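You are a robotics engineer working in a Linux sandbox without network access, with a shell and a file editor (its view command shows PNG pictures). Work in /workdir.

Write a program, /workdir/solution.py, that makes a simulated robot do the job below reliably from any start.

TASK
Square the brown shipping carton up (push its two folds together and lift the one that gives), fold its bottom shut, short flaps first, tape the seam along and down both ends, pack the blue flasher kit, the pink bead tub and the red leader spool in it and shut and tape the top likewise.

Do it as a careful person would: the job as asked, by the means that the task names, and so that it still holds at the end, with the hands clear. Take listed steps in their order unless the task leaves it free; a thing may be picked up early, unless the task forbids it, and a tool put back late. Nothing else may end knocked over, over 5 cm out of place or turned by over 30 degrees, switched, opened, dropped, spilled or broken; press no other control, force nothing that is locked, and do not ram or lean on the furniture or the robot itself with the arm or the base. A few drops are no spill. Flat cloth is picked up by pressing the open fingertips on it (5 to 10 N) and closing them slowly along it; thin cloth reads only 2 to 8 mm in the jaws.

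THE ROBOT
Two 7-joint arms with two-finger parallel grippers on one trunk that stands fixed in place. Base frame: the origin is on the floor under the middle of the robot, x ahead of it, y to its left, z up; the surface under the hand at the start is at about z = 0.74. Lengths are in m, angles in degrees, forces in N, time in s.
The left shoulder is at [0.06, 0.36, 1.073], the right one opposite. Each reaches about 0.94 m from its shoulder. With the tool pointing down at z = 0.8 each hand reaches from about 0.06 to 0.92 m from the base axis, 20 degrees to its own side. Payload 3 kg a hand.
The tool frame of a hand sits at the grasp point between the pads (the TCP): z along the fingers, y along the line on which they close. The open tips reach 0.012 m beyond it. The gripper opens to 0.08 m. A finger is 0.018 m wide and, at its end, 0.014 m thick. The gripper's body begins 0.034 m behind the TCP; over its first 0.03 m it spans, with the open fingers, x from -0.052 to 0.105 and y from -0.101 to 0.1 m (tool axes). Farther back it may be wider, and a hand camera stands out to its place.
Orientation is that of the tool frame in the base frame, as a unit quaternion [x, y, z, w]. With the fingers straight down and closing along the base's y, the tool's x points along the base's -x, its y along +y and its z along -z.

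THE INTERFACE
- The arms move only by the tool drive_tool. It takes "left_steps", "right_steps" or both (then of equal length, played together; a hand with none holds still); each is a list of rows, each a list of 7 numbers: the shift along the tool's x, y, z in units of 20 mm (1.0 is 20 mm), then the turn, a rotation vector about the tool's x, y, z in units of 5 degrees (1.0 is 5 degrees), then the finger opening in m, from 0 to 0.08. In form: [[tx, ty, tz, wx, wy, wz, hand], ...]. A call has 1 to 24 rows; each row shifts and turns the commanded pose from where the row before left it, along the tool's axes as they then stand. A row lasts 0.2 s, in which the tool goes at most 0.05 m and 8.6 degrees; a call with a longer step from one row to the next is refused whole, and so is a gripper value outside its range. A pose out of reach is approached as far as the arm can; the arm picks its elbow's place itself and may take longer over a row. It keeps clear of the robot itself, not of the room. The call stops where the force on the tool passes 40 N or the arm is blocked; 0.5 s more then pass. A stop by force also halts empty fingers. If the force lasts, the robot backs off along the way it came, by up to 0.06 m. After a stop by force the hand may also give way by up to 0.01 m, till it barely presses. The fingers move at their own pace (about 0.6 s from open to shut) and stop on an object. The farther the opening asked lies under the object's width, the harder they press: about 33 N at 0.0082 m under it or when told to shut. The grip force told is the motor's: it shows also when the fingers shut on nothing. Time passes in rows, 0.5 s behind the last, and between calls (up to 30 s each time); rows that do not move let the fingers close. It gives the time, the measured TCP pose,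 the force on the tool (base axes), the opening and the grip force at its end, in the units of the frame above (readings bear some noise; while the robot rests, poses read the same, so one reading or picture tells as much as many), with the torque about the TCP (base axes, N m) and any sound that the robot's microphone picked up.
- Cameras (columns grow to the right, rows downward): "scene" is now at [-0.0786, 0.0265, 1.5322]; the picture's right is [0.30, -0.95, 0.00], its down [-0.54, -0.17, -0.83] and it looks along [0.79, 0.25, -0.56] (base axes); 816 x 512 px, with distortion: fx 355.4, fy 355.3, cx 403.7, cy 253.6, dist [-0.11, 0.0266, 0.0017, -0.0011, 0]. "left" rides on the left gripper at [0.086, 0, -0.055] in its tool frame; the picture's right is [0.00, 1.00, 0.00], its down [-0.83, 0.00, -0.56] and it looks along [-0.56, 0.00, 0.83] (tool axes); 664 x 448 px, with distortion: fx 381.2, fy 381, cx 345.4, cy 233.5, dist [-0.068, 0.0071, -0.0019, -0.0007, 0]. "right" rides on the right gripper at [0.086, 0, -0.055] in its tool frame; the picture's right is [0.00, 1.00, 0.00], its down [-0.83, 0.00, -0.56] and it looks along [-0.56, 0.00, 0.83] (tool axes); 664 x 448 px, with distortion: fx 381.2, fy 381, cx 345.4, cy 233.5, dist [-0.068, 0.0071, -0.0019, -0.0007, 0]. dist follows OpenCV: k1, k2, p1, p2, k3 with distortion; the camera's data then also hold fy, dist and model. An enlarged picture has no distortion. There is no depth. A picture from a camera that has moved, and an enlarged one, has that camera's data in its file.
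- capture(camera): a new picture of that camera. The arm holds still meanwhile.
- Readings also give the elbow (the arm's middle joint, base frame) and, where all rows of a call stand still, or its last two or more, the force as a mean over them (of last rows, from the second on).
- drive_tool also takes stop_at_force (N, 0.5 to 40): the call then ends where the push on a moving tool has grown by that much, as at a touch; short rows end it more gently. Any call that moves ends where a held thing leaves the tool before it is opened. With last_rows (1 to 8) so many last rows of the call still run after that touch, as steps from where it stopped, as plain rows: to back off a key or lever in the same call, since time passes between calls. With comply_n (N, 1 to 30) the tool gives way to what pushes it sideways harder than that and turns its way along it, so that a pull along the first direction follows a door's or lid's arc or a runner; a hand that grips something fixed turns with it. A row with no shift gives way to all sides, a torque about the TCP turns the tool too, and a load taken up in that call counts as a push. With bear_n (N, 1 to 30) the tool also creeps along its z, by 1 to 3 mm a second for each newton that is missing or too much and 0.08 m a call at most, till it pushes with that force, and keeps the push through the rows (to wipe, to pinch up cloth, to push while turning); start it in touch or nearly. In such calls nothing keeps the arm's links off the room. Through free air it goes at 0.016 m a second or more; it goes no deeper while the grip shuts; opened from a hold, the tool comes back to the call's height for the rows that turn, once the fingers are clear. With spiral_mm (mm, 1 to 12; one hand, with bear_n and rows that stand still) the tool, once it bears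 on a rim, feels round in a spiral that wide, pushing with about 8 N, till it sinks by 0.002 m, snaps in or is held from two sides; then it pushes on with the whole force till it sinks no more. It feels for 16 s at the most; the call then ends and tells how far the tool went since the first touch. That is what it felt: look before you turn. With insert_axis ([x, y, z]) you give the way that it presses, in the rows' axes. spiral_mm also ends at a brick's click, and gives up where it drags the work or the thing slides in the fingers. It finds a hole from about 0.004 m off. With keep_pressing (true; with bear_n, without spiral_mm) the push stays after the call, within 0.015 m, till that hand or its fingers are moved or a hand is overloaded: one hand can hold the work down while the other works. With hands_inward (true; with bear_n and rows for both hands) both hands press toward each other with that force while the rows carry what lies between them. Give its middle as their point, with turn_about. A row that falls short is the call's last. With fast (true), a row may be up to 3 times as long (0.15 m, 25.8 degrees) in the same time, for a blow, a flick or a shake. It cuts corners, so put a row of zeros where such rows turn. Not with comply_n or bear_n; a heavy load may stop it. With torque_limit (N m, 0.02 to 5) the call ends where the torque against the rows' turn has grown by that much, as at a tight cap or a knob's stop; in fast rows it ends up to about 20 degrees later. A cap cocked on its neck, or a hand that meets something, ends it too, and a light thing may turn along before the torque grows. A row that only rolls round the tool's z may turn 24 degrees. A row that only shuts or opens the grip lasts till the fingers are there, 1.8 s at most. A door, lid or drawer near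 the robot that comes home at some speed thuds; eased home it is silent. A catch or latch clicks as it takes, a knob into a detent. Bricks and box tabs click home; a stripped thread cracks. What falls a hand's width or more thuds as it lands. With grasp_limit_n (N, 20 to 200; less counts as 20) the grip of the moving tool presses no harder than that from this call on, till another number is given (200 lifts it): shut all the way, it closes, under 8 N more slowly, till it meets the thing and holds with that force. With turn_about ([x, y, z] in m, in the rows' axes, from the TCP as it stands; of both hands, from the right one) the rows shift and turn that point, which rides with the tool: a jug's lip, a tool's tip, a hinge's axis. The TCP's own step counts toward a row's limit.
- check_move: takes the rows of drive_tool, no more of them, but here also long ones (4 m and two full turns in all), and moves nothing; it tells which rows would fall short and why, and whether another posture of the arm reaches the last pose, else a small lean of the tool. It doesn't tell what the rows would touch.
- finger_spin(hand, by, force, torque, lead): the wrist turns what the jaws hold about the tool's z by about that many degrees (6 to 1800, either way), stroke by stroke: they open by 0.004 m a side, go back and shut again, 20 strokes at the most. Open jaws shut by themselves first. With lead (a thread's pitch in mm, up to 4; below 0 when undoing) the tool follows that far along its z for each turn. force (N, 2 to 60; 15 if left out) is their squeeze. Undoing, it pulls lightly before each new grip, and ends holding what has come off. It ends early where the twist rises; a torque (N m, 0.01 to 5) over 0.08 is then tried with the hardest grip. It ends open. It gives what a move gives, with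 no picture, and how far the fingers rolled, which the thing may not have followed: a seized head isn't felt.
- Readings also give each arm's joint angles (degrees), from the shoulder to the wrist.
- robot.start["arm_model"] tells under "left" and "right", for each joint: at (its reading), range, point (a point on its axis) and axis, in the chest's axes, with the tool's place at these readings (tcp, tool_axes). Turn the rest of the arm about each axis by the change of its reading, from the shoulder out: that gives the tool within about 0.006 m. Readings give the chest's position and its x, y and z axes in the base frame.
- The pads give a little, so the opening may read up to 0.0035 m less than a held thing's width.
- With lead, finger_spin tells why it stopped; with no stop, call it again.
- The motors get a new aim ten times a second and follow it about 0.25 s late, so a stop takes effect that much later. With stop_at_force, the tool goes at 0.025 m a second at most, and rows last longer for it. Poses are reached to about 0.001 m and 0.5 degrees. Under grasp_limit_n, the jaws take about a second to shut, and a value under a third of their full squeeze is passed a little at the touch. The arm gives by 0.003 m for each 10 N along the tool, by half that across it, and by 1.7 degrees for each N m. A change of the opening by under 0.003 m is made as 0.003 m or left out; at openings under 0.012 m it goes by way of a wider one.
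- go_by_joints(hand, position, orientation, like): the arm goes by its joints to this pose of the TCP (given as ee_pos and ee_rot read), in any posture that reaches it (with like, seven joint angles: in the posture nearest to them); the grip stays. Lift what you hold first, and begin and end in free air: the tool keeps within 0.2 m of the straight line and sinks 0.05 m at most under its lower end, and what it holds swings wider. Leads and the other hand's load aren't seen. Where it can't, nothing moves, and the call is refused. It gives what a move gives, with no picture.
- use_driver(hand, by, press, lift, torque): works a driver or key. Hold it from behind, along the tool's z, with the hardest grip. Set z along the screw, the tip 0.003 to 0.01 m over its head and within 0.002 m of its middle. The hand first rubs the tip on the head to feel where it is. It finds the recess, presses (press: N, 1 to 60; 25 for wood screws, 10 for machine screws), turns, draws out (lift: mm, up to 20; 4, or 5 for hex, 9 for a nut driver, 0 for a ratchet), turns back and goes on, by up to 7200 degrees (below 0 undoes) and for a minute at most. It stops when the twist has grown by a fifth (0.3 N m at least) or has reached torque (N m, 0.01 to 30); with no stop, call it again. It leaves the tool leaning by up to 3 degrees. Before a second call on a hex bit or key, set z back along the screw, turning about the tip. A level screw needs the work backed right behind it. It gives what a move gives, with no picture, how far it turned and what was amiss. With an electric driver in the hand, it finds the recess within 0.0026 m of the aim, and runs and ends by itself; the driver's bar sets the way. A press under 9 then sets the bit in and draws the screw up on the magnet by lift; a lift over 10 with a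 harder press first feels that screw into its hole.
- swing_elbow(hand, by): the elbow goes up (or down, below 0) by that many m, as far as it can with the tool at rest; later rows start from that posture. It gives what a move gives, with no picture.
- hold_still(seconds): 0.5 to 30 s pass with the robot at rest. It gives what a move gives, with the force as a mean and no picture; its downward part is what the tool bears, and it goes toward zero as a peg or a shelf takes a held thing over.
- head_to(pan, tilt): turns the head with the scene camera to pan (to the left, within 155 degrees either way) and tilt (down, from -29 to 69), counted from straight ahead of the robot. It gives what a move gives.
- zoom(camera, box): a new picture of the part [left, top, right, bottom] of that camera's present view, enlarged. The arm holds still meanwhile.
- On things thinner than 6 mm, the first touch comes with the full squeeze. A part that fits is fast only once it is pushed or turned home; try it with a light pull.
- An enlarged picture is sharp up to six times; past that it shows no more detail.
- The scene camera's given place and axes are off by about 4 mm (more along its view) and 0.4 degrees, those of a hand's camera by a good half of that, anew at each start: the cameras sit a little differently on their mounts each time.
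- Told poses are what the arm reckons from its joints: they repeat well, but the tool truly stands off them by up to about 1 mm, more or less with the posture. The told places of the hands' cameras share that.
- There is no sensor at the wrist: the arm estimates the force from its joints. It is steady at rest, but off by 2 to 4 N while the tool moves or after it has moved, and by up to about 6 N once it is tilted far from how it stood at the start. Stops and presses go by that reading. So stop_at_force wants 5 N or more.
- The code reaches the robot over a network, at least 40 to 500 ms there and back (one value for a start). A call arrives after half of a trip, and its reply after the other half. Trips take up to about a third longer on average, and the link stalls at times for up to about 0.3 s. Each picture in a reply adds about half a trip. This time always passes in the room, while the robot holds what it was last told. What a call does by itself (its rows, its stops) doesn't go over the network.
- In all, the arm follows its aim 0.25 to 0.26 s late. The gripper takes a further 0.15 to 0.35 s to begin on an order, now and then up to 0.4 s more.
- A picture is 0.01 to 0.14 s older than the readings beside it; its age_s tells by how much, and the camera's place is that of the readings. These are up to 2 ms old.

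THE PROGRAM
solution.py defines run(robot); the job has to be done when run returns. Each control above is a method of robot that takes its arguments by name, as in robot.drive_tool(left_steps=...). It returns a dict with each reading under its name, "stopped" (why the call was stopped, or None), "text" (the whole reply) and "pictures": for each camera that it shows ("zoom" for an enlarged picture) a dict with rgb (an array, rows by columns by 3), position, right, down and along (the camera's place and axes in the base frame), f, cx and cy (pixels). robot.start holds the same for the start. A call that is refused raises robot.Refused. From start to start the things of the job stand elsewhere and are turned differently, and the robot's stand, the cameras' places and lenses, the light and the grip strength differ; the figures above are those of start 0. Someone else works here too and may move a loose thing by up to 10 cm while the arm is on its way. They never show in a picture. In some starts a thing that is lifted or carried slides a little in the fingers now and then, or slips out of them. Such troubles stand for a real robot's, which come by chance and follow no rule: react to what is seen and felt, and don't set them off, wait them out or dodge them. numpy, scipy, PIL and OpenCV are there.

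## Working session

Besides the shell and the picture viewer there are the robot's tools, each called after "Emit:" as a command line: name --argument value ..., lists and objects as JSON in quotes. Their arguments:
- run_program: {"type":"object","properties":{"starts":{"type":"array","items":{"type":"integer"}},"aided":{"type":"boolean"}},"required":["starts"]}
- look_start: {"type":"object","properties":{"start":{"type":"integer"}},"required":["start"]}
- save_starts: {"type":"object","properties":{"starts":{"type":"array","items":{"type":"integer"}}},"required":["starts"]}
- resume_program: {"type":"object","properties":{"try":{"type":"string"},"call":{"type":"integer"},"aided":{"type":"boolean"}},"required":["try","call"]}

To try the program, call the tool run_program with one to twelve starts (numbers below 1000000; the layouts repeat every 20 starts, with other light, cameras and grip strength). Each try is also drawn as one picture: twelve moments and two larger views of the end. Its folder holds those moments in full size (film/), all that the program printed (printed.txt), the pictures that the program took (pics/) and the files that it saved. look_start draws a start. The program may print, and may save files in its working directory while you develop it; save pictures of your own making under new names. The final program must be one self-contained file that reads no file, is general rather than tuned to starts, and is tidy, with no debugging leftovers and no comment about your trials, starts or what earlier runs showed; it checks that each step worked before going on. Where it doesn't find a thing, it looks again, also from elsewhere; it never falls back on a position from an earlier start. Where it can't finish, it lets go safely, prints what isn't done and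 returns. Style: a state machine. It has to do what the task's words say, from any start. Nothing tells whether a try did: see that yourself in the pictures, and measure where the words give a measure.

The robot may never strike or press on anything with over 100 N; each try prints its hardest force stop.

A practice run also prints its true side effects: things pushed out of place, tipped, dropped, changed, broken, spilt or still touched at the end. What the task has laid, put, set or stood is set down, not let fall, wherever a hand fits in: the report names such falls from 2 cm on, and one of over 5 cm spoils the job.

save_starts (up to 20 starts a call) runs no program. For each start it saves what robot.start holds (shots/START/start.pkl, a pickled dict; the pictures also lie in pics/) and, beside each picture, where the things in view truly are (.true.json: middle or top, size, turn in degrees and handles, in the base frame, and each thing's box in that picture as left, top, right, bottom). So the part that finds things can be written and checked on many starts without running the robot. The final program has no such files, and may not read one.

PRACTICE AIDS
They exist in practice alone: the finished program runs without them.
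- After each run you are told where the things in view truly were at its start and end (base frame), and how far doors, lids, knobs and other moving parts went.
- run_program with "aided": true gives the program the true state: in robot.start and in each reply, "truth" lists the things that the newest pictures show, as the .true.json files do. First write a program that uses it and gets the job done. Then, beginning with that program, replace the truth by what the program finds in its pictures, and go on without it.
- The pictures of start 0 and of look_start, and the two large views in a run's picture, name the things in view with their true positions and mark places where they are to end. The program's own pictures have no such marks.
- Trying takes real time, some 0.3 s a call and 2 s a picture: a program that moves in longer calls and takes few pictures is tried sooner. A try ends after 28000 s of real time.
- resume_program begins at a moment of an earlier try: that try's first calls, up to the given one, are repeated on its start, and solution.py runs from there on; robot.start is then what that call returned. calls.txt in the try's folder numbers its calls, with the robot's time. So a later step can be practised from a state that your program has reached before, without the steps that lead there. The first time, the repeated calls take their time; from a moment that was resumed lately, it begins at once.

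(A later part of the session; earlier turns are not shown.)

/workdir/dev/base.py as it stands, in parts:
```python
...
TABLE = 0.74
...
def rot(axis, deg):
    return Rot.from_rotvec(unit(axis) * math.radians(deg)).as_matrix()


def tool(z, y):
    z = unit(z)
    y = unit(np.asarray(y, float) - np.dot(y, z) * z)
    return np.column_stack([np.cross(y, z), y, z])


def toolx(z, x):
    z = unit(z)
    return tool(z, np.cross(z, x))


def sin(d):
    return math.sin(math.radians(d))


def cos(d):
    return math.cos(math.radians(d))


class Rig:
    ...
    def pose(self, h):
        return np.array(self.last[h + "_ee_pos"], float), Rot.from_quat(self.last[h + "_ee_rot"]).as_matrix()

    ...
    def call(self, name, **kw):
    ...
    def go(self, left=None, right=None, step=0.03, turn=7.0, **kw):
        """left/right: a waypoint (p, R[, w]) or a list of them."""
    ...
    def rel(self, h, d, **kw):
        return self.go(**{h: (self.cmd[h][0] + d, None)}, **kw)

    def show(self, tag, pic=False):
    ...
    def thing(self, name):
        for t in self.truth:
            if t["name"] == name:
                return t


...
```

View /workdir/runs/010_start0/film.png

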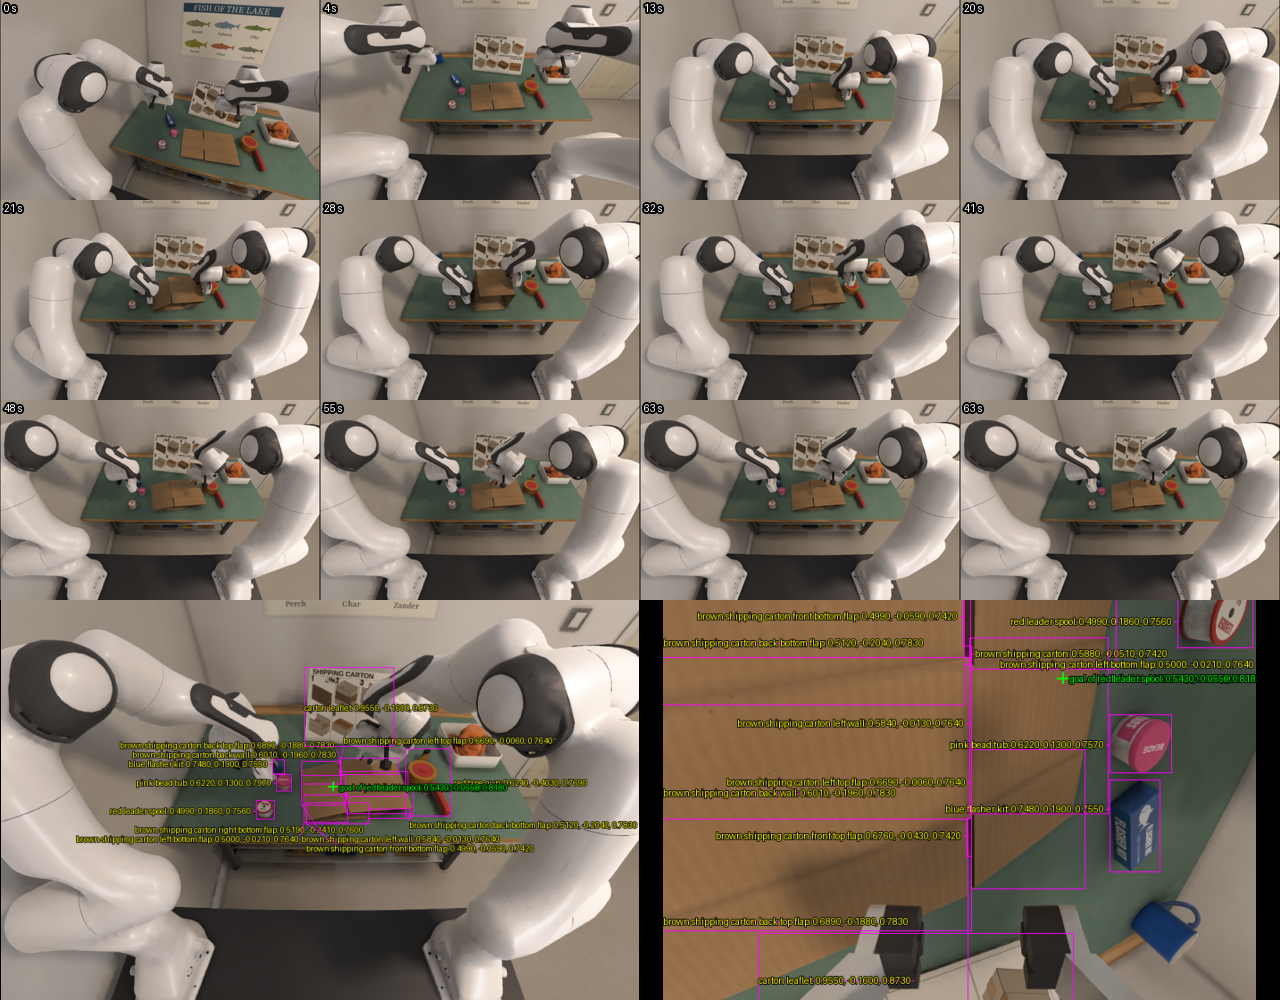

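```bash
cd /workdir; head -14 runs/010_start0/printed.txt | cut -c1-200; cat runs/010_start0/calls.txt | cut -c1-150
```

```text
[3] start: FL [ 1.2  1.9 -1.2] FR [-1.9 -0.4 -1.2] | C[0.587, -0.047, 0.742] y-85 t0 bbf=0 bw=178
  off: left [0.0023 0.0102 0.0006] 0.8 [21.9, 39.4, 6.7, 114.1, -10.3, 27.7, -48.7]
  off: right [ 0.0009 -0.0109  0.0009] 0.8 [12.9, 34.6, -7.0, 124.0, 9.0, 21.6, -96.1]
7 sq F 22.9 Fz 5.3 0.5 [0.1092 0.0005] [-0.2601  0.0018] d 0.3692 2.0
  off: right [ 0.001  -0.01    0.0009] 0.8 [13.3, 32.5, -7.5, 124.7, 8.4, 23.0, -95.6]
8 up F 22.9 Fz 5.2 1.1 [0.109  0.0005] [-0.2592  0.0168] d 0.3685 7.7
  off: left [0.0017 0.0079 0.0004] 0.5 [21.8, 39.3, 6.8, 114.4, -10.2, 27.3, -48.8]
  off: right [ 0.001  -0.0086  0.0021] 0.8 [13.8, 29.5, -7.8, 125.6, 7.7, 25.1, -94.7]
9 arc15 F 19.1 Fz 4.2 0.7 [0.1093 0.0003] [-0.2551  0.0374] d 0.3663 16.6
  off: right [ 0.0009 -0.0042  0.0021] 0.5 [14.9, 26.0, -8.1, 126.2, 6.8, 27.9, -93.3]
11 arc25 F 10.5 Fz 1.7 0.5 [0.1086 0.0006] [-0.2453  0.0624] d 0.3593 28.0
12 arc40 F 8.0 Fz 1.6 3.5 [0.1086 0.0006] [-0.2229  0.0964] d 0.3451 43.9
13 arc55 F 4.6 Fz 0.5 0.1 [0.1063 0.005 ] [-0.1923  0.1223] d 0.3208 61.2
15 arc68 F 7.4 Fz 1.8 -2.0 [0.1069 0.0068] [-0.1633  0.1386] d 0.3006 73.2
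1 1.5 s head_to
2 3.9 s drive_tool
3 4.3 s capture
4 9.2 s drive_tool
5 10.7 s drive_tool
6 12.9 s drive_tool
7 13.3 s capture
8 16.0 s drive_tool
9 18.1 s drive_tool
10 20.3 s drive_tool
11 20.7 s capture
12 23.0 s drive_tool
13 25.1 s drive_tool
14 27.3 s drive_tool
15 27.6 s capture
16 30.1 s drive_tool
17 31.6 s drive_tool
18 31.9 s capture
19 36.5 s drive_tool
20 36.9 s capture
21 39.5 s drive_tool
22 40.7 s drive_tool
23 41.1 s capture
24 43.3 s drive_tool
25 45.5 s drive_tool
26 48.0 s drive_tool
27 50.3 s drive_tool
28 52.8 s drive_tool
29 55.1 s drive_tool
30 57.6 s drive_tool
31 59.8 s drive_tool
32 62.3 s drive_tool
33 62.7 s capture
```

```bash
cd /workdir; cat > dev/e2.py <<'EOF'
def run(robot):
    g = Rig(robot)
    g.show('a',True)
    for s in (1,3,10,20):
        g.call('hold_still',seconds=s); g.show('h')
EOF
cat dev/base.py dev/e2.py > solution.py
```

```text
(no output)
```

Emit:
resume_program --try "010_start0" --call 17 --aided true

```text
start 0: the program ran to its end; ended at 70 s after 5 calls; force stops 0; side effects: none; picture: runs/011_start0/film.png
truly, at the start (base frame, m): brown shipping carton middle [0.587, -0.047, 0.742], turned -85.0 degrees; blue flasher kit middle [0.748, 0.19, 0.755], turned 27.0 degrees; brown shipping carton inside top [0.543, -0.051, 0.818], turned -85.0 degrees; pink bead tub middle [0.622, 0.13, 0.757], turned -90.0 degrees; red leader spool middle [0.499, 0.186, 0.756], turned -101.0 degrees; brown shipping carton back wall middle [0.6, -0.196, 0.751], turned to 178.0 degrees (shut 90.0, open 0.0); brown shipping carton back bottom flap middle [0.512, -0.204, 0.751], turned to 0.0 degrees (shut 90.0, open 0.0); brown shipping carton back top flap middle [0.689, -0.189, 0.751],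 turned to 0.0 degrees (shut 90.0, open 0.0); brown shipping carton front bottom flap middle [0.499, -0.055, 0.742], turned to 0.0 degrees (shut 90.0, open 0.0); brown shipping carton left wall middle [0.584, -0.012, 0.748], turned to 2.0 degrees (shut 90.0, open 0.0); brown shipping carton left bottom flap middle [0.5, -0.019, 0.748], turned to 0.0 degrees (shut 90.0, open 0.0); brown shipping carton front top flap middle [0.676, -0.039, 0.742], turned to 0.0 degrees (shut 90.0, open 0.0); brown shipping carton left top flap middle [0.669, -0.005, 0.748], turned to 0.0 degrees (shut 90.0, open 0.0); red tape gun middle [0.625, -0.404, 0.769], turned 8.0 degrees; carton leaflet middle [0.955, -0.16, 0.873], turned -99.0 degrees
truly, at the end (base frame, m): brown shipping carton middle [0.587, -0.053, 0.742], turned -85.0 degrees; blue flasher kit middle [0.748, 0.19, 0.755], turned 27.0 degrees; brown shipping carton inside top [0.543, -0.057, 0.818], turned -85.0 degrees; pink bead tub middle [0.622, 0.13, 0.757], turned -90.0 degrees; red leader spool middle [0.499, 0.186, 0.756], turned -101.0 degrees; brown shipping carton left wall middle [0.584, -0.011, 0.777], turned to 24.6 degrees (shut 90.0, open 0.0); brown shipping carton left top flap middle [0.668, -0.003, 0.777], turned to 0.0 degrees (shut 90.0, open 0.0); brown shipping carton left bottom flap middle [0.499, -0.018, 0.777], turned to 0.0 degrees (shut 90.0, open 0.0); brown shipping carton right wall middle [0.603, -0.232, 0.773], turned to 24.5 degrees (shut 90.0, open 0.0); brown shipping carton back wall middle [0.599, -0.189, 0.808], turned to 155.5 degrees (shut 90.0, open 0.0); brown shipping carton front top flap middle [0.676, -0.046, 0.742], turned to 0.0 degrees (shut 90.0, open 0.0); brown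 shipping carton front bottom flap middle [0.499, -0.061, 0.742], turned to 0.0 degrees (shut 90.0, open 0.0); brown shipping carton right top flap middle [0.688, -0.224, 0.773], turned to -0.0 degrees (shut 90.0, open 0.0); red tape gun middle [0.625, -0.405, 0.769], turned 7.0 degrees; brown shipping carton right bottom flap middle [0.518, -0.239, 0.773], turned to -0.0 degrees (shut 90.0, open 0.0); brown shipping carton back top flap middle [0.688, -0.181, 0.808], turned to 0.0 degrees (shut 90.0, open 0.0)
truly, parts that move: brown shipping carton back wall turns from 90 (shut) to 0 (open) degrees: 178 at the start, 106.8 to 178 on the way, 155.5 at the end; brown shipping carton back bottom flap turns from 90 (shut) to 0 (open) degrees: 0 at the start, 0 to 0 on the way, 0 at the end; brown shipping carton back top flap turns from 90 (shut) to 0 (open) degrees: 0 at the start, 0 to 0 on the way, 0 at the end; brown shipping carton front bottom flap turns from 90 (shut) to 0 (open) degrees: 0 at the start, 0 to 0 on the way, 0 at the end; brown shipping carton left wall turns from 90 (shut) to 0 (open) degrees: 2 at the start, 2 to 73.2 on the way, 24.6 at the end; brown shipping carton left bottom flap turns from 90 (shut) to 0 (open) degrees: 0 at the start, 0 to 0 on the way, 0 at the end; brown shipping carton front top flap turns from 90 (shut) to 0 (open) degrees: 0 at the start, 0 to 0 on the way, 0 at the end; brown shipping carton left top flap turns from 90 (shut) to 0 (open) degrees: 0 at the start, 0 to 0 on the way, 0 at the end
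[1] a: FL [ 2.   1.  -0.4] FR [-0.4 -1.3 -1.4] | C[0.587, -0.053, 0.742] y-85 t0 bbf=0 btf=0 bw=156 fbf=0 ftf=0 lbf=0 ltf=0 lw=25 rbf=-0
[2] h: FL [ 1.9  1.  -0.4] FR [-1.  -2.  -1.2] | C[0.587, -0.053, 0.742] y-85 t0 bbf=0 btf=0 bw=156 fbf=0 ftf=0 lbf=0 ltf=0 lw=25 rbf=-0
[3] h: FL [ 1.8  1.  -0.4] FR [-1.  -2.1 -1.2] | C[0.587, -0.053, 0.742] y-85 t0 bbf=0 btf=0 bw=156 fbf=0 ftf=0 lbf=0 ltf=0 lw=25 rbf=-0
[4] h: FL [ 1.8  0.9 -0.5] FR [-0.9 -2.1 -1.2] | C[0.587, -0.053, 0.742] y-85 t0 bbf=0 btf=0 bw=156 fbf=0 ftf=0 lbf=0 ltf=0 lw=25 rbf=-0
[5] h: FL [ 1.9  0.9 -0.4] FR [-0.8 -2.  -1.2] | C[0.587, -0.053, 0.742] y-85 t0 bbf=0 btf=0 bw=156 fbf=0 ftf=0 lbf=0 ltf=0 lw=25 rbf=-0
```

```bash
cd /workdir; cat >> dev/base.py <<'EOF'


def frame(g):
    c = g.thing('brown shipping carton')
    u = -rot(Z, c['yaw'])@X
    return np.array([*c['centre'][:2], TABLE]), u, np.cross(u, Z)
EOF
cat > dev/e2.py <<'EOF'
def run(robot):
    g = Rig(robot)
    g.show('a',True)
    O,u,w=frame(g)
    p,R=g.pose('right')
    for i in range(5):
        g.rel('right',-0.01*Z,step=0.003); g.show('down')
    g.call('zoom',camera='scene',box=[330,130,630,330])
    g.rel('left',0.12*Z+0.08*u); g.show('left gone',True)
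    print(np.array([u,w,Z])@(g.pose('right')[0]-O))
EOF
cat dev/base.py dev/e2.py > solution.py
```

```text
(no output)
```

Emit:
resume_program --try "010_start0" --call 15 --aided true

```text
start 0: the program ran to its end; ended at 40 s after 9 calls; force stops 1, the hardest at 43 N; side effects: none; picture: runs/012_start0/film.png
truly, at the start (base frame, m): brown shipping carton middle [0.587, -0.047, 0.742], turned -85.0 degrees; blue flasher kit middle [0.748, 0.19, 0.755], turned 27.0 degrees; brown shipping carton inside top [0.543, -0.051, 0.818], turned -85.0 degrees; pink bead tub middle [0.622, 0.13, 0.757], turned -90.0 degrees; red leader spool middle [0.499, 0.186, 0.756], turned -101.0 degrees; brown shipping carton back wall middle [0.6, -0.196, 0.751], turned to 178.0 degrees (shut 90.0, open 0.0); brown shipping carton back bottom flap middle [0.512, -0.204, 0.751], turned to 0.0 degrees (shut 90.0, open 0.0); brown shipping carton back top flap middle [0.689, -0.189, 0.751], turned to 0.0 degrees (shut 90.0, open 0.0); brown shipping carton front bottom flap middle [0.499, -0.055, 0.742], turned to 0.0 degrees (shut 90.0, open 0.0); brown shipping carton left wall middle [0.584, -0.012, 0.748], turned to 2.0 degrees (shut 90.0, open 0.0); brown shipping carton left bottom flap middle [0.5, -0.019, 0.748], turned to 0.0 degrees (shut 90.0, open 0.0); brown shipping carton front top flap middle [0.676, -0.039, 0.742], turned to 0.0 degrees (shut 90.0, open 0.0); brown shipping carton left top flap middle [0.669, -0.005, 0.748], turned to 0.0 degrees (shut 90.0, open 0.0); red tape gun middle [0.625, -0.404, 0.769], turned 8.0 degrees; carton leaflet middle [0.955, -0.16, 0.873], turned -99.0 degrees
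truly, at the end (base frame, m): brown shipping carton middle [0.582, 0.009, 0.742], turned -85.0 degrees; blue flasher kit middle [0.748, 0.19, 0.755], turned 27.0 degrees; brown shipping carton inside top [0.537, 0.005, 0.818], turned -85.0 degrees; pink bead tub middle [0.623, 0.147, 0.757], turned -90.0 degrees; red leader spool middle [0.499, 0.186, 0.756], turned -101.0 degrees; brown shipping carton right wall middle [0.598, -0.167, 0.777], turned to 27.9 degrees (shut 90.0, open 0.0); brown shipping carton back wall middle [0.594, -0.123, 0.816], turned to 152.1 degrees (shut 90.0, open 0.0); brown shipping carton right top flap middle [0.683, -0.159, 0.777], turned to -0.0 degrees (shut 90.0, open 0.0); brown shipping carton right bottom flap middle [0.513, -0.175, 0.777], turned to -0.0 degrees (shut 90.0, open 0.0); brown shipping carton left wall middle [0.578, 0.054, 0.781], turned to 27.9 degrees (shut 90.0, open 0.0); brown shipping carton back top flap middle [0.682, -0.115, 0.816], turned to 0.0 degrees (shut 90.0, open 0.0); brown shipping carton back bottom flap middle [0.505, -0.131, 0.816], turned to 0.0 degrees (shut 90.0, open 0.0); brown shipping carton left top flap middle [0.662, 0.061, 0.781], turned to 0.0 degrees (shut 90.0, open 0.0); brown shipping carton left bottom flap middle [0.493, 0.046, 0.781], turned to 0.0 degrees (shut 90.0, open 0.0); red tape gun middle [0.625, -0.405, 0.769], turned 7.0 degrees; brown shipping carton front top flap middle [0.67, 0.017, 0.742], turned to 0.0 degrees (shut 90.0, open 0.0)
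truly, parts that move: brown shipping carton back wall turns from 90 (shut) to 0 (open) degrees: 178 at the start, 106.5 to 178 on the way, 152.1 at the end; brown shipping carton back bottom flap turns from 90 (shut) to 0 (open) degrees: 0 at the start, 0 to 0 on the way, 0 at the end; brown shipping carton back top flap turns from 90 (shut) to 0 (open) degrees: 0 at the start, 0 to 0 on the way, 0 at the end; brown shipping carton front bottom flap turns from 90 (shut) to 0 (open) degrees: 0 at the start, 0 to 0 on the way, 0 at the end; brown shipping carton left wall turns from 90 (shut) to 0 (open) degrees: 2 at the start, 2 to 73.5 on the way, 27.9 at the end; brown shipping carton left bottom flap turns from 90 (shut) to 0 (open) degrees: 0 at the start, 0 to 0 on the way, 0 at the end; brown shipping carton front top flap turns from 90 (shut) to 0 (open) degrees: 0 at the start, 0 to 0.1 on the way, 0 at the end; brown shipping carton left top flap turns from 90 (shut) to 0 (open) degrees: 0 at the start, 0 to 0 on the way, 0 at the end
[1] a: FL [0.3 7.6 1.7] FR [ 0.5 -7.3 -2.1] | C[0.588, -0.055, 0.742] y-85 t0 bbf=0 btf=0 bw=107 fbf=0 ftf=0 lbf=0 ltf=0 lw=73 rbf=-0 rw=73
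[2] down: FL [0.3 7.8 1.8] FR [-1.2 -7.   3.4] | C[0.588, -0.055, 0.742] y-85 t0 bbf=0 btf=0 bw=106 fbf=0 ftf=0 lbf=0 ltf=0 lw=74 rbf=-0 rw=74
  off: right [ 0.0009 -0.0017  0.0098] 0.5 [22.8, 18.7, -8.4, 125.0, 5.1, 36.5, -84.3]
[3] down: FL [1.7 6.2 0.6] FR [ -6.5 -11.7  20.3] | C[0.588, -0.055, 0.742] y-85 t0 bbf=0 btf=0 bw=107 fbf=0 ftf=0 lbf=0 ltf=0 lw=73 rbf=-0 rw=73
  stopped: stopped in row 4 (right hand): the force on the tool passed its limit at 43 N (the readings are from after the stop); the commanded pose is now the measured one
[4] down: FL [1.7 4.7 0.9] FR [ 0.4 -2.1 -0.3] | C[0.589, -0.053, 0.742] y-85 t0 bbf=0 btf=0 bw=109 fbf=0 ftf=0 lbf=0 ltf=0 lw=71 rbf=-0 rw=71
[5] down: FL [1.5 5.3 1.5] FR [ 1.5 -3.9  1. ] | C[0.588, -0.053, 0.742] y-85 t0 bbf=0 btf=0 bw=108 fbf=0 ftf=0 lbf=0 ltf=0 lw=72 rbf=-0 rw=72
[6] down: FL [1.4 5.8 1.5] FR [-1.2 -3.7  5. ] | C[0.589, -0.053, 0.742] y-85 t0 bbf=0 btf=0 bw=108 fbf=0 ftf=0 lbf=0 ltf=0 lw=72 rbf=-0 rw=72
[9] left gone: FL [ 1.7  1.2 -1.2] FR [-1.5 -1.7 -0.2] | C[0.582, 0.009, 0.742] y-85 t0 bbf=0 btf=0 bw=152 fbf=0 ftf=0 lbf=0 ltf=0 lw=28 rbf=-0 rw=28
[-0.1672  0.0027  0.1186]
```

```bash
cd /workdir; ls runs/012_start0/pics | tail -8
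```

```text
019_scene.json
019_scene.png
020_scene.json
020_scene.png
027_zoom.json
027_zoom.png
030_scene.json
030_scene.png
```

View /workdir/runs/012_start0/pics/027_zoom.png

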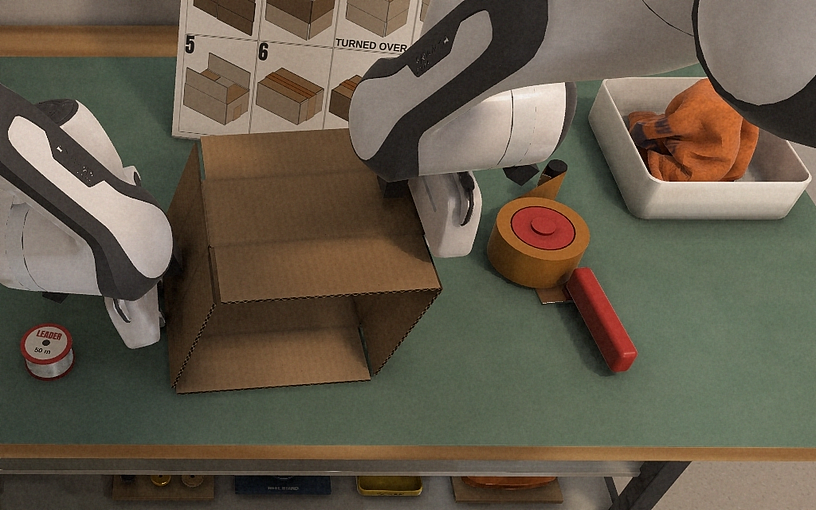

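```bash
cd /workdir; cat > dev/e2.py <<'EOF'
def run(robot):
    g = Rig(robot)
    g.show('a',True)
    O,u,w=frame(g)
    for s in (1,5,10,30,30):
        g.call('hold_still',seconds=s); g.show('h')
    p,R=g.cmd['right']
    def arc(a): return (p+0.15*(-u*(cos(a)-cos(73))+Z*(sin(a)-sin(73))),R)
    for a in (68,63,58,53,48,43,38,33,28):
        g.go(right=arc(a),step=0.005); g.call('hold_still',seconds=0.6); g.show(a)
EOF
cat dev/base.py dev/e2.py > solution.py
```

```text
(no output)
```

Emit:
resume_program --try "010_start0" --call 15 --aided true

```text
start 0: the program ran to its end; ended at 136 s after 24 calls; force stops 0; side effects: order box left is still touched; picture: runs/013_start0/film.png
truly, at the start (base frame, m): brown shipping carton middle [0.587, -0.047, 0.742], turned -85.0 degrees; blue flasher kit middle [0.748, 0.19, 0.755], turned 27.0 degrees; brown shipping carton inside top [0.543, -0.051, 0.818], turned -85.0 degrees; pink bead tub middle [0.622, 0.13, 0.757], turned -90.0 degrees; red leader spool middle [0.499, 0.186, 0.756], turned -101.0 degrees; brown shipping carton back wall middle [0.6, -0.196, 0.751], turned to 178.0 degrees (shut 90.0, open 0.0); brown shipping carton back bottom flap middle [0.512, -0.204, 0.751], turned to 0.0 degrees (shut 90.0, open 0.0); brown shipping carton back top flap middle [0.689, -0.189, 0.751], turned to 0.0 degrees (shut 90.0, open 0.0); brown shipping carton front bottom flap middle [0.499, -0.055, 0.742], turned to 0.0 degrees (shut 90.0, open 0.0); brown shipping carton left wall middle [0.584, -0.012, 0.748], turned to 2.0 degrees (shut 90.0, open 0.0); brown shipping carton left bottom flap middle [0.5, -0.019, 0.748], turned to 0.0 degrees (shut 90.0, open 0.0); brown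 shipping carton front top flap middle [0.676, -0.039, 0.742], turned to 0.0 degrees (shut 90.0, open 0.0); brown shipping carton left top flap middle [0.669, -0.005, 0.748], turned to 0.0 degrees (shut 90.0, open 0.0); red tape gun middle [0.625, -0.404, 0.769], turned 8.0 degrees; carton leaflet middle [0.955, -0.16, 0.873], turned -99.0 degrees
truly, at the end (base frame, m): brown shipping carton middle [0.587, -0.053, 0.742], turned -85.0 degrees; brown shipping carton inside top [0.542, -0.056, 0.818], turned -85.0 degrees; pink bead tub middle [0.622, 0.13, 0.757], turned -90.0 degrees; red leader spool middle [0.499, 0.186, 0.756], turned -101.0 degrees; brown shipping carton left wall middle [0.583, -0.006, 0.783], turned to 30.5 degrees (shut 90.0, open 0.0); brown shipping carton right wall middle [0.602, -0.228, 0.78], turned to 30.5 degrees (shut 90.0, open 0.0); red tape gun middle [0.625, -0.405, 0.769], turned 7.0 degrees; brown shipping carton left top flap middle [0.667, 0.001, 0.783], turned to 0.0 degrees (shut 90.0, open 0.0); brown shipping carton left bottom flap middle [0.498, -0.014, 0.783], turned to 0.0 degrees (shut 90.0, open 0.0); brown shipping carton right top flap middle [0.687, -0.22, 0.78], turned to -0.0 degrees (shut 90.0, open 0.0); brown shipping carton right bottom flap middle [0.518, -0.235, 0.78], turned to -0.0 degrees (shut 90.0, open 0.0); brown shipping carton back wall middle [0.598, -0.181, 0.822], turned to 149.5 degrees (shut 90.0, open 0.0); brown shipping carton front top flap middle [0.675, -0.045, 0.742], turned to 0.0 degrees (shut 90.0, open 0.0); brown shipping carton back top flap middle [0.687, -0.173, 0.822], turned to 0.0 degrees (shut 90.0, open 0.0); brown shipping carton front bottom flap middle [0.498, -0.06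, 0.742], turned to 0.0 degrees (shut 90.0, open 0.0); brown shipping carton back bottom flap middle [0.51, -0.189, 0.822], turned to 0.0 degrees (shut 90.0, open 0.0)
truly, parts that move: brown shipping carton back wall turns from 90 (shut) to 0 (open) degrees: 178 at the start, 105.8 to 178 on the way, 149.5 at the end; brown shipping carton back bottom flap turns from 90 (shut) to 0 (open) degrees: 0 at the start, 0 to 0 on the way, 0 at the end; brown shipping carton back top flap turns from 90 (shut) to 0 (open) degrees: 0 at the start, 0 to 0 on the way, 0 at the end; brown shipping carton front bottom flap turns from 90 (shut) to 0 (open) degrees: 0 at the start, 0 to 0 on the way, 0 at the end; brown shipping carton left wall turns from 90 (shut) to 0 (open) degrees: 2 at the start, 2 to 74.2 on the way, 30.5 at the end; brown shipping carton left bottom flap turns from 90 (shut) to 0 (open) degrees: 0 at the start, 0 to 0 on the way, 0 at the end; brown shipping carton front top flap turns from 90 (shut) to 0 (open) degrees: 0 at the start, 0 to 0 on the way, 0 at the end; brown shipping carton left top flap turns from 90 (shut) to 0 (open) degrees: 0 at the start, 0 to 0 on the way, 0 at the end
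[1] a: FL [0.3 7.6 1.7] FR [ 0.5 -7.3 -2.1] | C[0.588, -0.055, 0.742] y-85 t0 bbf=0 btf=0 bw=107 fbf=0 ftf=0 lbf=0 ltf=0 lw=73 rbf=-0 rtf=-0 rw=73
[2] h: FL [0.4 7.5 1.7] FR [ 0.4 -7.2 -2.1] | C[0.588, -0.055, 0.742] y-85 t0 bbf=0 btf=0 bw=107 fbf=0 ftf=0 lbf=0 ltf=0 lw=73 rbf=-0 rtf=-0 rw=73
[3] h: FL [0.4 7.4 1.8] FR [ 0.4 -7.1 -2.1] | C[0.588, -0.055, 0.742] y-85 t0 bbf=0 btf=0 bw=107 fbf=0 ftf=0 lbf=0 ltf=0 lw=73 rbf=-0 rtf=-0 rw=73
[4] h: FL [0.5 7.2 1.7] FR [ 0.4 -7.  -2.2] | C[0.588, -0.056, 0.742] y-85 t0 bbf=0 btf=0 bw=106 fbf=0 ftf=0 lbf=0 ltf=0 lw=74 rbf=-0 rtf=-0 rw=74
[5] h: FL [0.7 6.7 2. ] FR [ 0.4 -6.8 -2.2] | C[0.588, -0.056, 0.742] y-85 t0 bbf=0 btf=0 bw=106 fbf=0 ftf=0 lbf=0 ltf=0 lw=74 rbf=-0 rtf=-0 rw=74
[6] h: FL [1.  5.6 2.3] FR [ 0.5 -6.1 -2.2] | C[0.588, -0.057, 0.742] y-85 t0 bbf=0 btf=0 bw=106 fbf=0 ftf=0 lbf=0 ltf=0 lw=74 rbf=-0 rtf=-0 rw=74
[8] 68: FL [ 1.2  2.4 -0.4] FR [-1.7 -0.8 -2.1] | C[0.587, -0.054, 0.742] y-85 t0 bbf=0 btf=0 bw=111 fbf=0 ftf=0 lbf=0 ltf=0 lw=69 rbf=-0 rtf=-0 rw=69
[10] 63: FL [ 0.9  2.9 -0.3] FR [-0.9 -1.1 -0.3] | C[0.587, -0.054, 0.742] y-85 t0 bbf=0 btf=0 bw=117 fbf=0 ftf=0 lbf=0 ltf=0 lw=63 rbf=-0 rtf=-0 rw=63
[12] 58: FL [ 1.1  2.7 -0.2] FR [-1.  -0.8 -1.3] | C[0.587, -0.054, 0.743] y-85 t0 bbf=0 btf=0 bw=122 fbf=0 ftf=0 lbf=0 ltf=0 lw=58 rbf=-0 rtf=-0 rw=58
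[14] 53: FL [1.2 2.1 0. ] FR [-0.2 -0.4 -2.6] | C[0.587, -0.054, 0.742] y-85 t0 bbf=0 btf=0 bw=127 fbf=0 ftf=0 lbf=0 ltf=0 lw=53 rbf=-0 rtf=-0 rw=53
[16] 48: FL [ 1.1  3.2 -0.2] FR [-0.2 -2.1  0.8] | C[0.587, -0.053, 0.742] y-85 t0 bbf=0 btf=0 bw=132 fbf=0 ftf=0 lbf=0 ltf=0 lw=48 rbf=-0 rtf=-0 rw=48
[18] 43: FL [ 1.2  2.1 -0.1] FR [0.6 0.3 0.6] | C[0.587, -0.053, 0.742] y-85 t0 bbf=0 btf=0 bw=137 fbf=0 ftf=0 lbf=0 ltf=0 lw=43 rbf=-0 rtf=-0 rw=43
[20] 38: FL [ 1.3  2.5 -0.2] FR [-0.7  0.3  0.5] | C[0.587, -0.053, 0.742] y-85 t0 bbf=0 btf=0 bw=142 fbf=0 ftf=0 lbf=0 ltf=0 lw=38 rbf=-0 rtf=-0 rw=38
[22] 33: FL [1.1 2.3 0. ] FR [ 0.1 -0.5 -0.7] | C[0.587, -0.053, 0.742] y-85 t0 bbf=0 btf=0 bw=148 fbf=0 ftf=0 lbf=0 ltf=0 lw=32 rbf=-0 rtf=-0 rw=32
[24] 28: FL [1.3 1.8 0. ] FR [-1.2  0.1 -2.3] | C[0.587, -0.053, 0.742] y-85 t0 bbf=0 btf=0 bw=150 fbf=0 ftf=0 lbf=0 ltf=0 lw=30 rbf=-0 rtf=-0 rw=30
```

```bash
cd /workdir; cat > dev/e2.py <<'EOF'
def nest(O,u,th,press,push=0,t=30,gap=0.04):
    zt=-Z*cos(t)+u*sin(t); R=tool(zt,u); m=R[:,1]
    K=O+(-0.112-0.15*cos(th))*u+(0.006+0.15*sin(th))*Z
    d=gap*sin(t)
    A=K-d*Z+u*d*min(math.tan(math.radians(t)),cos(th)/sin(th))
    s=-u*cos(th)+Z*sin(th); n=u*sin(th)+Z*cos(th)
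    return (A-0.012*zt+m*gap/2-press*s+push*n,R,gap)
def run(robot):
    g = Rig(robot)
    g.show('a',True)
    O,u,w=frame(g)
    th=25
    tt=lambda b: np.interp(b,[25,60],[14,25])
    p,R,_=nest(O,u,th,0,0,14)
    g.go(right=[(p+0.07*Z-0.006*u,R,0.04),(p+0.01*Z-0.006*u,R)],turn=8)
    g.go(right=(p-0.006*u,R),step=0.003)
    g.show('pre',True)
    g.go(right=[nest(O,u,b,0,0,tt(b)) for b in np.linspace(th,62,10)])
    g.show('n62')
    g.go(right=nest(O,u,62,0.003,0,25)); g.show('press',True)
    g.rel('left',0.12*Z+0.08*u); g.show('left gone')
    th=62
    for tgt in (90,105,120,135,150):
        g.go(right=[nest(O,u,b,0.003,0,25) for b in np.linspace(th,tgt,10)[1:]])
        g.show(f'n{tgt}',tgt==135)
        th=tgt-50
        g.go(right=[nest(O,u,b,-0.004,0,25) for b in np.linspace(tgt,th,10)])
        g.show('rel')
EOF
cat dev/base.py dev/e2.py > solution.py
```

```text
(no output)
```

Emit:
resume_program --try "010_start0" --call 17 --aided true

```text
start 0: the program ran to its end; ended at 74 s after 19 calls; force stops 0; side effects: none; picture: runs/014_start0/film.png
truly, at the start (base frame, m): brown shipping carton middle [0.587, -0.047, 0.742], turned -85.0 degrees; blue flasher kit middle [0.748, 0.19, 0.755], turned 27.0 degrees; brown shipping carton inside top [0.543, -0.051, 0.818], turned -85.0 degrees; pink bead tub middle [0.622, 0.13, 0.757], turned -90.0 degrees; red leader spool middle [0.499, 0.186, 0.756], turned -101.0 degrees; brown shipping carton back wall middle [0.6, -0.196, 0.751], turned to 178.0 degrees (shut 90.0, open 0.0); brown shipping carton back bottom flap middle [0.512, -0.204, 0.751], turned to 0.0 degrees (shut 90.0, open 0.0); brown shipping carton back top flap middle [0.689, -0.189, 0.751], turned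 to 0.0 degrees (shut 90.0, open 0.0); brown shipping carton front bottom flap middle [0.499, -0.055, 0.742], turned to 0.0 degrees (shut 90.0, open 0.0); brown shipping carton left wall middle [0.584, -0.012, 0.748], turned to 2.0 degrees (shut 90.0, open 0.0); brown shipping carton left bottom flap middle [0.5, -0.019, 0.748], turned to 0.0 degrees (shut 90.0, open 0.0); brown shipping carton front top flap middle [0.676, -0.039, 0.742], turned to 0.0 degrees (shut 90.0, open 0.0); brown shipping carton left top flap middle [0.669, -0.005, 0.748], turned to 0.0 degrees (shut 90.0, open 0.0); red tape gun middle [0.625, -0.404, 0.769], turned 8.0 degrees; carton leaflet middle [0.955, -0.16, 0.873], turned -99.0 degrees
truly, at the end (base frame, m): brown shipping carton middle [0.583, 0.009, 0.76], turned -83.0 degrees; blue flasher kit middle [0.748, 0.19, 0.755], turned 27.0 degrees; brown shipping carton inside top [0.54, -0.009, 0.836], turned -83.0 degrees; pink bead tub middle [0.622, 0.131, 0.757], turned -90.0 degrees; red leader spool middle [0.499, 0.186, 0.756], turned -101.0 degrees; brown shipping carton back wall middle [0.6, -0.139, 0.784], turned to 162.6 degrees (shut 90.0, open 0.0); brown shipping carton left wall middle [0.579, 0.043, 0.793], turned to 17.4 degrees (shut 90.0, open 0.0); brown shipping carton back bottom flap middle [0.512, -0.15, 0.784], turned to 0.1 degrees (shut 90.0, open 0.0); brown shipping carton back top flap middle [0.689, -0.129, 0.784], turned to 0.0 degrees (shut 90.0, open 0.0); brown shipping carton left top flap middle [0.663, 0.053, 0.793], turned to 0.1 degrees (shut 90.0, open 0.0); brown shipping carton left bottom flap middle [0.494, 0.032, 0.793], turned to 0.1 degrees (shut 90.0, open 0.0); brown shipping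 carton right bottom flap middle [0.52, -0.183, 0.752], turned to 0.3 degrees (shut 90.0, open 0.0); brown shipping carton front top flap middle [0.671, 0.019, 0.76], turned to 0.3 degrees (shut 90.0, open 0.0); brown shipping carton front bottom flap middle [0.495, -0.002, 0.761], turned to 1.1 degrees (shut 90.0, open 0.0); red tape gun middle [0.625, -0.405, 0.769], turned 7.0 degrees; carton leaflet middle [0.955, -0.16, 0.873], turned -99.0 degrees
truly, parts that move: brown shipping carton back wall turns from 90 (shut) to 0 (open) degrees: 178 at the start, 116.3 to 178 on the way, 162.6 at the end; brown shipping carton back bottom flap turns from 90 (shut) to 0 (open) degrees: 0 at the start, 0 to 0.1 on the way, 0.1 at the end; brown shipping carton back top flap turns from 90 (shut) to 0 (open) degrees: 0 at the start, 0 to 0 on the way, 0 at the end; brown shipping carton front bottom flap turns from 90 (shut) to 0 (open) degrees: 0 at the start, 0 to 1.2 on the way, 1.1 at the end; brown shipping carton left wall turns from 90 (shut) to 0 (open) degrees: 2 at the start, 2 to 63.7 on the way, 17.4 at the end; brown shipping carton left bottom flap turns from 90 (shut) to 0 (open) degrees: 0 at the start, 0 to 0.1 on the way, 0.1 at the end; brown shipping carton front top flap turns from 90 (shut) to 0 (open) degrees: 0 at the start, 0 to 0.3 on the way, 0.3 at the end; brown shipping carton left top flap turns from 90 (shut) to 0 (open) degrees: 0 at the start, 0 to 0.1 on the way, 0.1 at the end
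[1] a: FL [ 2.   1.  -0.4] FR [-0.4 -1.3 -1.4] | C[0.587, -0.053, 0.742] y-85 t0 bbf=0 btf=0 bw=156 fbf=0 ftf=0 lbf=0 ltf=0 lw=25 rbf=-0 rtf=-0 rw=24
[4] pre: FL [0.4 0.4 0.7] FR [-1.2  0.9 -0.1] | C[0.587, -0.053, 0.742] y-85 t0 bbf=0 btf=0 bw=156 fbf=0 ftf=0 lbf=0 ltf=0 lw=24 rbf=-0 rtf=-0 rw=24
[5] n62: FL [ 0.4  3.8 -0.1] FR [ 0.8 -3.2  1.3] | C[0.587, -0.052, 0.743] y-85 t1 bbf=0 btf=0 bw=116 fbf=0 ftf=0 lbf=0 ltf=0 lw=64 rbf=-0 rtf=-0 rw=64
  off: right [ 0.0002 -0.0016  0.0053] 0.5 [18.1, 18.9, -7.9, 124.4, 43.4, 42.7, -28.4]
[7] press: FL [0.1 4.3 0.5] FR [-1.1 -5.4  6.6] | C[0.587, -0.052, 0.743] y-85 t1 bbf=0 btf=0 bw=116 fbf=0 ftf=0 lbf=0 ltf=0 lw=64 rbf=-0 rtf=-0 rw=64
[8] left gone: FL [ 0.4  0.8 -0.6] FR [-1.1 -0.1 -2.1] | C[0.582, 0.007, 0.76] y-83 t10 bbf=0 btf=0 bw=159 fbf=1 ftf=0 lbf=0 ltf=0 lw=21 rbf=0 rtf=-0 rw=21
[9] n90: FL [-0.1  0.8 -0.8] FR [-0.9  0.1 -0.8] | C[0.582, 0.007, 0.76] y-83 t10 bbf=0 btf=0 bw=159 fbf=1 ftf=0 lbf=0 ltf=0 lw=21 rbf=0 rtf=-0 rw=21
[10] rel: FL [ 0.1  1.1 -0.3] FR [-0.3 -0.1 -1.4] | C[0.582, 0.007, 0.76] y-83 t10 bbf=0 btf=0 bw=159 fbf=1 ftf=0 lbf=0 ltf=0 lw=21 rbf=0 rtf=-0 rw=21
[11] n105: FL [ 0.3  1.3 -0.3] FR [-0.1 -0.8 -2.2] | C[0.582, 0.007, 0.76] y-83 t10 bbf=0 btf=0 bw=159 fbf=1 ftf=0 lbf=0 ltf=0 lw=21 rbf=0 rtf=-0 rw=21
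[12] rel: FL [ 0.2  1.3 -0.2] FR [-1.1  0.9 -0.3] | C[0.582, 0.007, 0.76] y-83 t10 bbf=0 btf=0 bw=159 fbf=1 ftf=0 lbf=0 ltf=0 lw=21 rbf=0 rtf=-0 rw=21
[13] n120: FL [0.3 1.9 0.3] FR [-0.8 -0.9 -1.2] | C[0.582, 0.007, 0.76] y-83 t10 bbf=0 btf=0 bw=159 fbf=1 ftf=0 lbf=0 ltf=0 lw=21 rbf=0 rtf=-0 rw=21
[14] rel: FL [0.3 1.9 0.4] FR [-0.5  0.  -1. ] | C[0.582, 0.007, 0.76] y-83 t10 bbf=0 btf=0 bw=159 fbf=1 ftf=0 lbf=0 ltf=0 lw=21 rbf=0 rtf=-0 rw=21
[16] n135: FL [0.2 1.6 0.2] FR [ 0.   1.1 -1.1] | C[0.582, 0.007, 0.76] y-83 t10 bbf=0 btf=0 bw=159 fbf=1 ftf=0 lbf=0 ltf=0 lw=21 rbf=0 rtf=-0 rw=21
[17] rel: FL [0.  1.5 0.2] FR [-2.   0.1 -1.4] | C[0.582, 0.007, 0.76] y-83 t10 bbf=0 btf=0 bw=159 fbf=1 ftf=0 lbf=0 ltf=0 lw=21 rbf=0 rtf=-0 rw=21
[18] n150: FL [-0.2  1.   0.4] FR [-0.8  0.8 -0.8] | C[0.583, 0.009, 0.76] y-83 t10 bbf=0 btf=0 bw=163 fbf=1 ftf=0 lbf=0 ltf=0 lw=17 rbf=0 rtf=-0 rw=17
[19] rel: FL [ 0.5  0.6 -0.1] FR [ 0.   0.3 -1.6] | C[0.583, 0.009, 0.76] y-83 t10 bbf=0 btf=0 bw=163 fbf=1 ftf=0 lbf=0 ltf=0 lw=17 rbf=0 rtf=-0 rw=17
```

```bash
cd /workdir; cat > dev/e2.py <<'EOF'
def nest(O,u,th,press,push=0,t=30,gap=0.04):
    zt=-Z*cos(t)+u*sin(t); R=tool(zt,u); m=R[:,1]
    K=O+(-0.112-0.15*cos(th))*u+(0.006+0.15*sin(th))*Z
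    d=gap*sin(t)
    A=K-d*Z+u*d*min(math.tan(math.radians(t)),cos(th)/sin(th))
    s=-u*cos(th)+Z*sin(th); n=u*sin(th)+Z*cos(th)
    return (A-0.012*zt+m*gap/2-press*s+push*n,R,gap)
def run(robot):
    g = Rig(robot)
    g.show('a',True)
    O,u,w=frame(g)
    tip = np.array([-0.009,0,0.012]); heel=np.array([0.009,0,0.012])
    def L(O,t):
        R = toolx(-Z*cos(t)-u*sin(t), u)
        return (O + (0.11+0.018*cos(t)+0.0)*u - R@heel, R, 0.04)
    print(np.array([u,w,Z])@(g.pose('left')[0]+g.pose('left')[1]@tip-O))
    g.go(left=[L(O-0.11*k*u,18) for k in np.linspace(0,1,8)],right=[nest(O-0.11*k*u,u,62,0,0,25) for k in np.linspace(0,1,8)])
    O=O-0.11*u
    g.show('shifted',True)
    g.go(left=[L(O,t) for t in np.linspace(18,33,6)],right=[nest(O,u,b,0,0,25) for b in np.linspace(62,82,6)])
    g.show('n82',True)
    g.go(right=nest(O,u,82,0.002,0,25)); g.show('press')
    g.rel('left',0.12*Z+0.08*u); g.show('left gone')
    th=82
    for tgt in (90,105,120,135,150):
        g.go(right=[nest(O,u,b,0.002,0,25) for b in np.linspace(th,tgt,10)[1:]])
        g.show(f'n{tgt}',tgt==135)
        if tgt<120: th=tgt; continue
        th=80
        g.go(right=[nest(O,u,b,0.001,0,25) for b in np.linspace(tgt,th,10)])
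        g.show('rel')
EOF
cat dev/base.py dev/e2.py > solution.py; cat runs/014_start0/calls.txt | tail -22 | head -8
```

```text
15 27.6 s capture
16 30.1 s drive_tool
17 31.6 s drive_tool
18 31.9 s capture
19 35.9 s drive_tool
20 37.6 s drive_tool
21 37.9 s capture
22 41.1 s drive_tool
```

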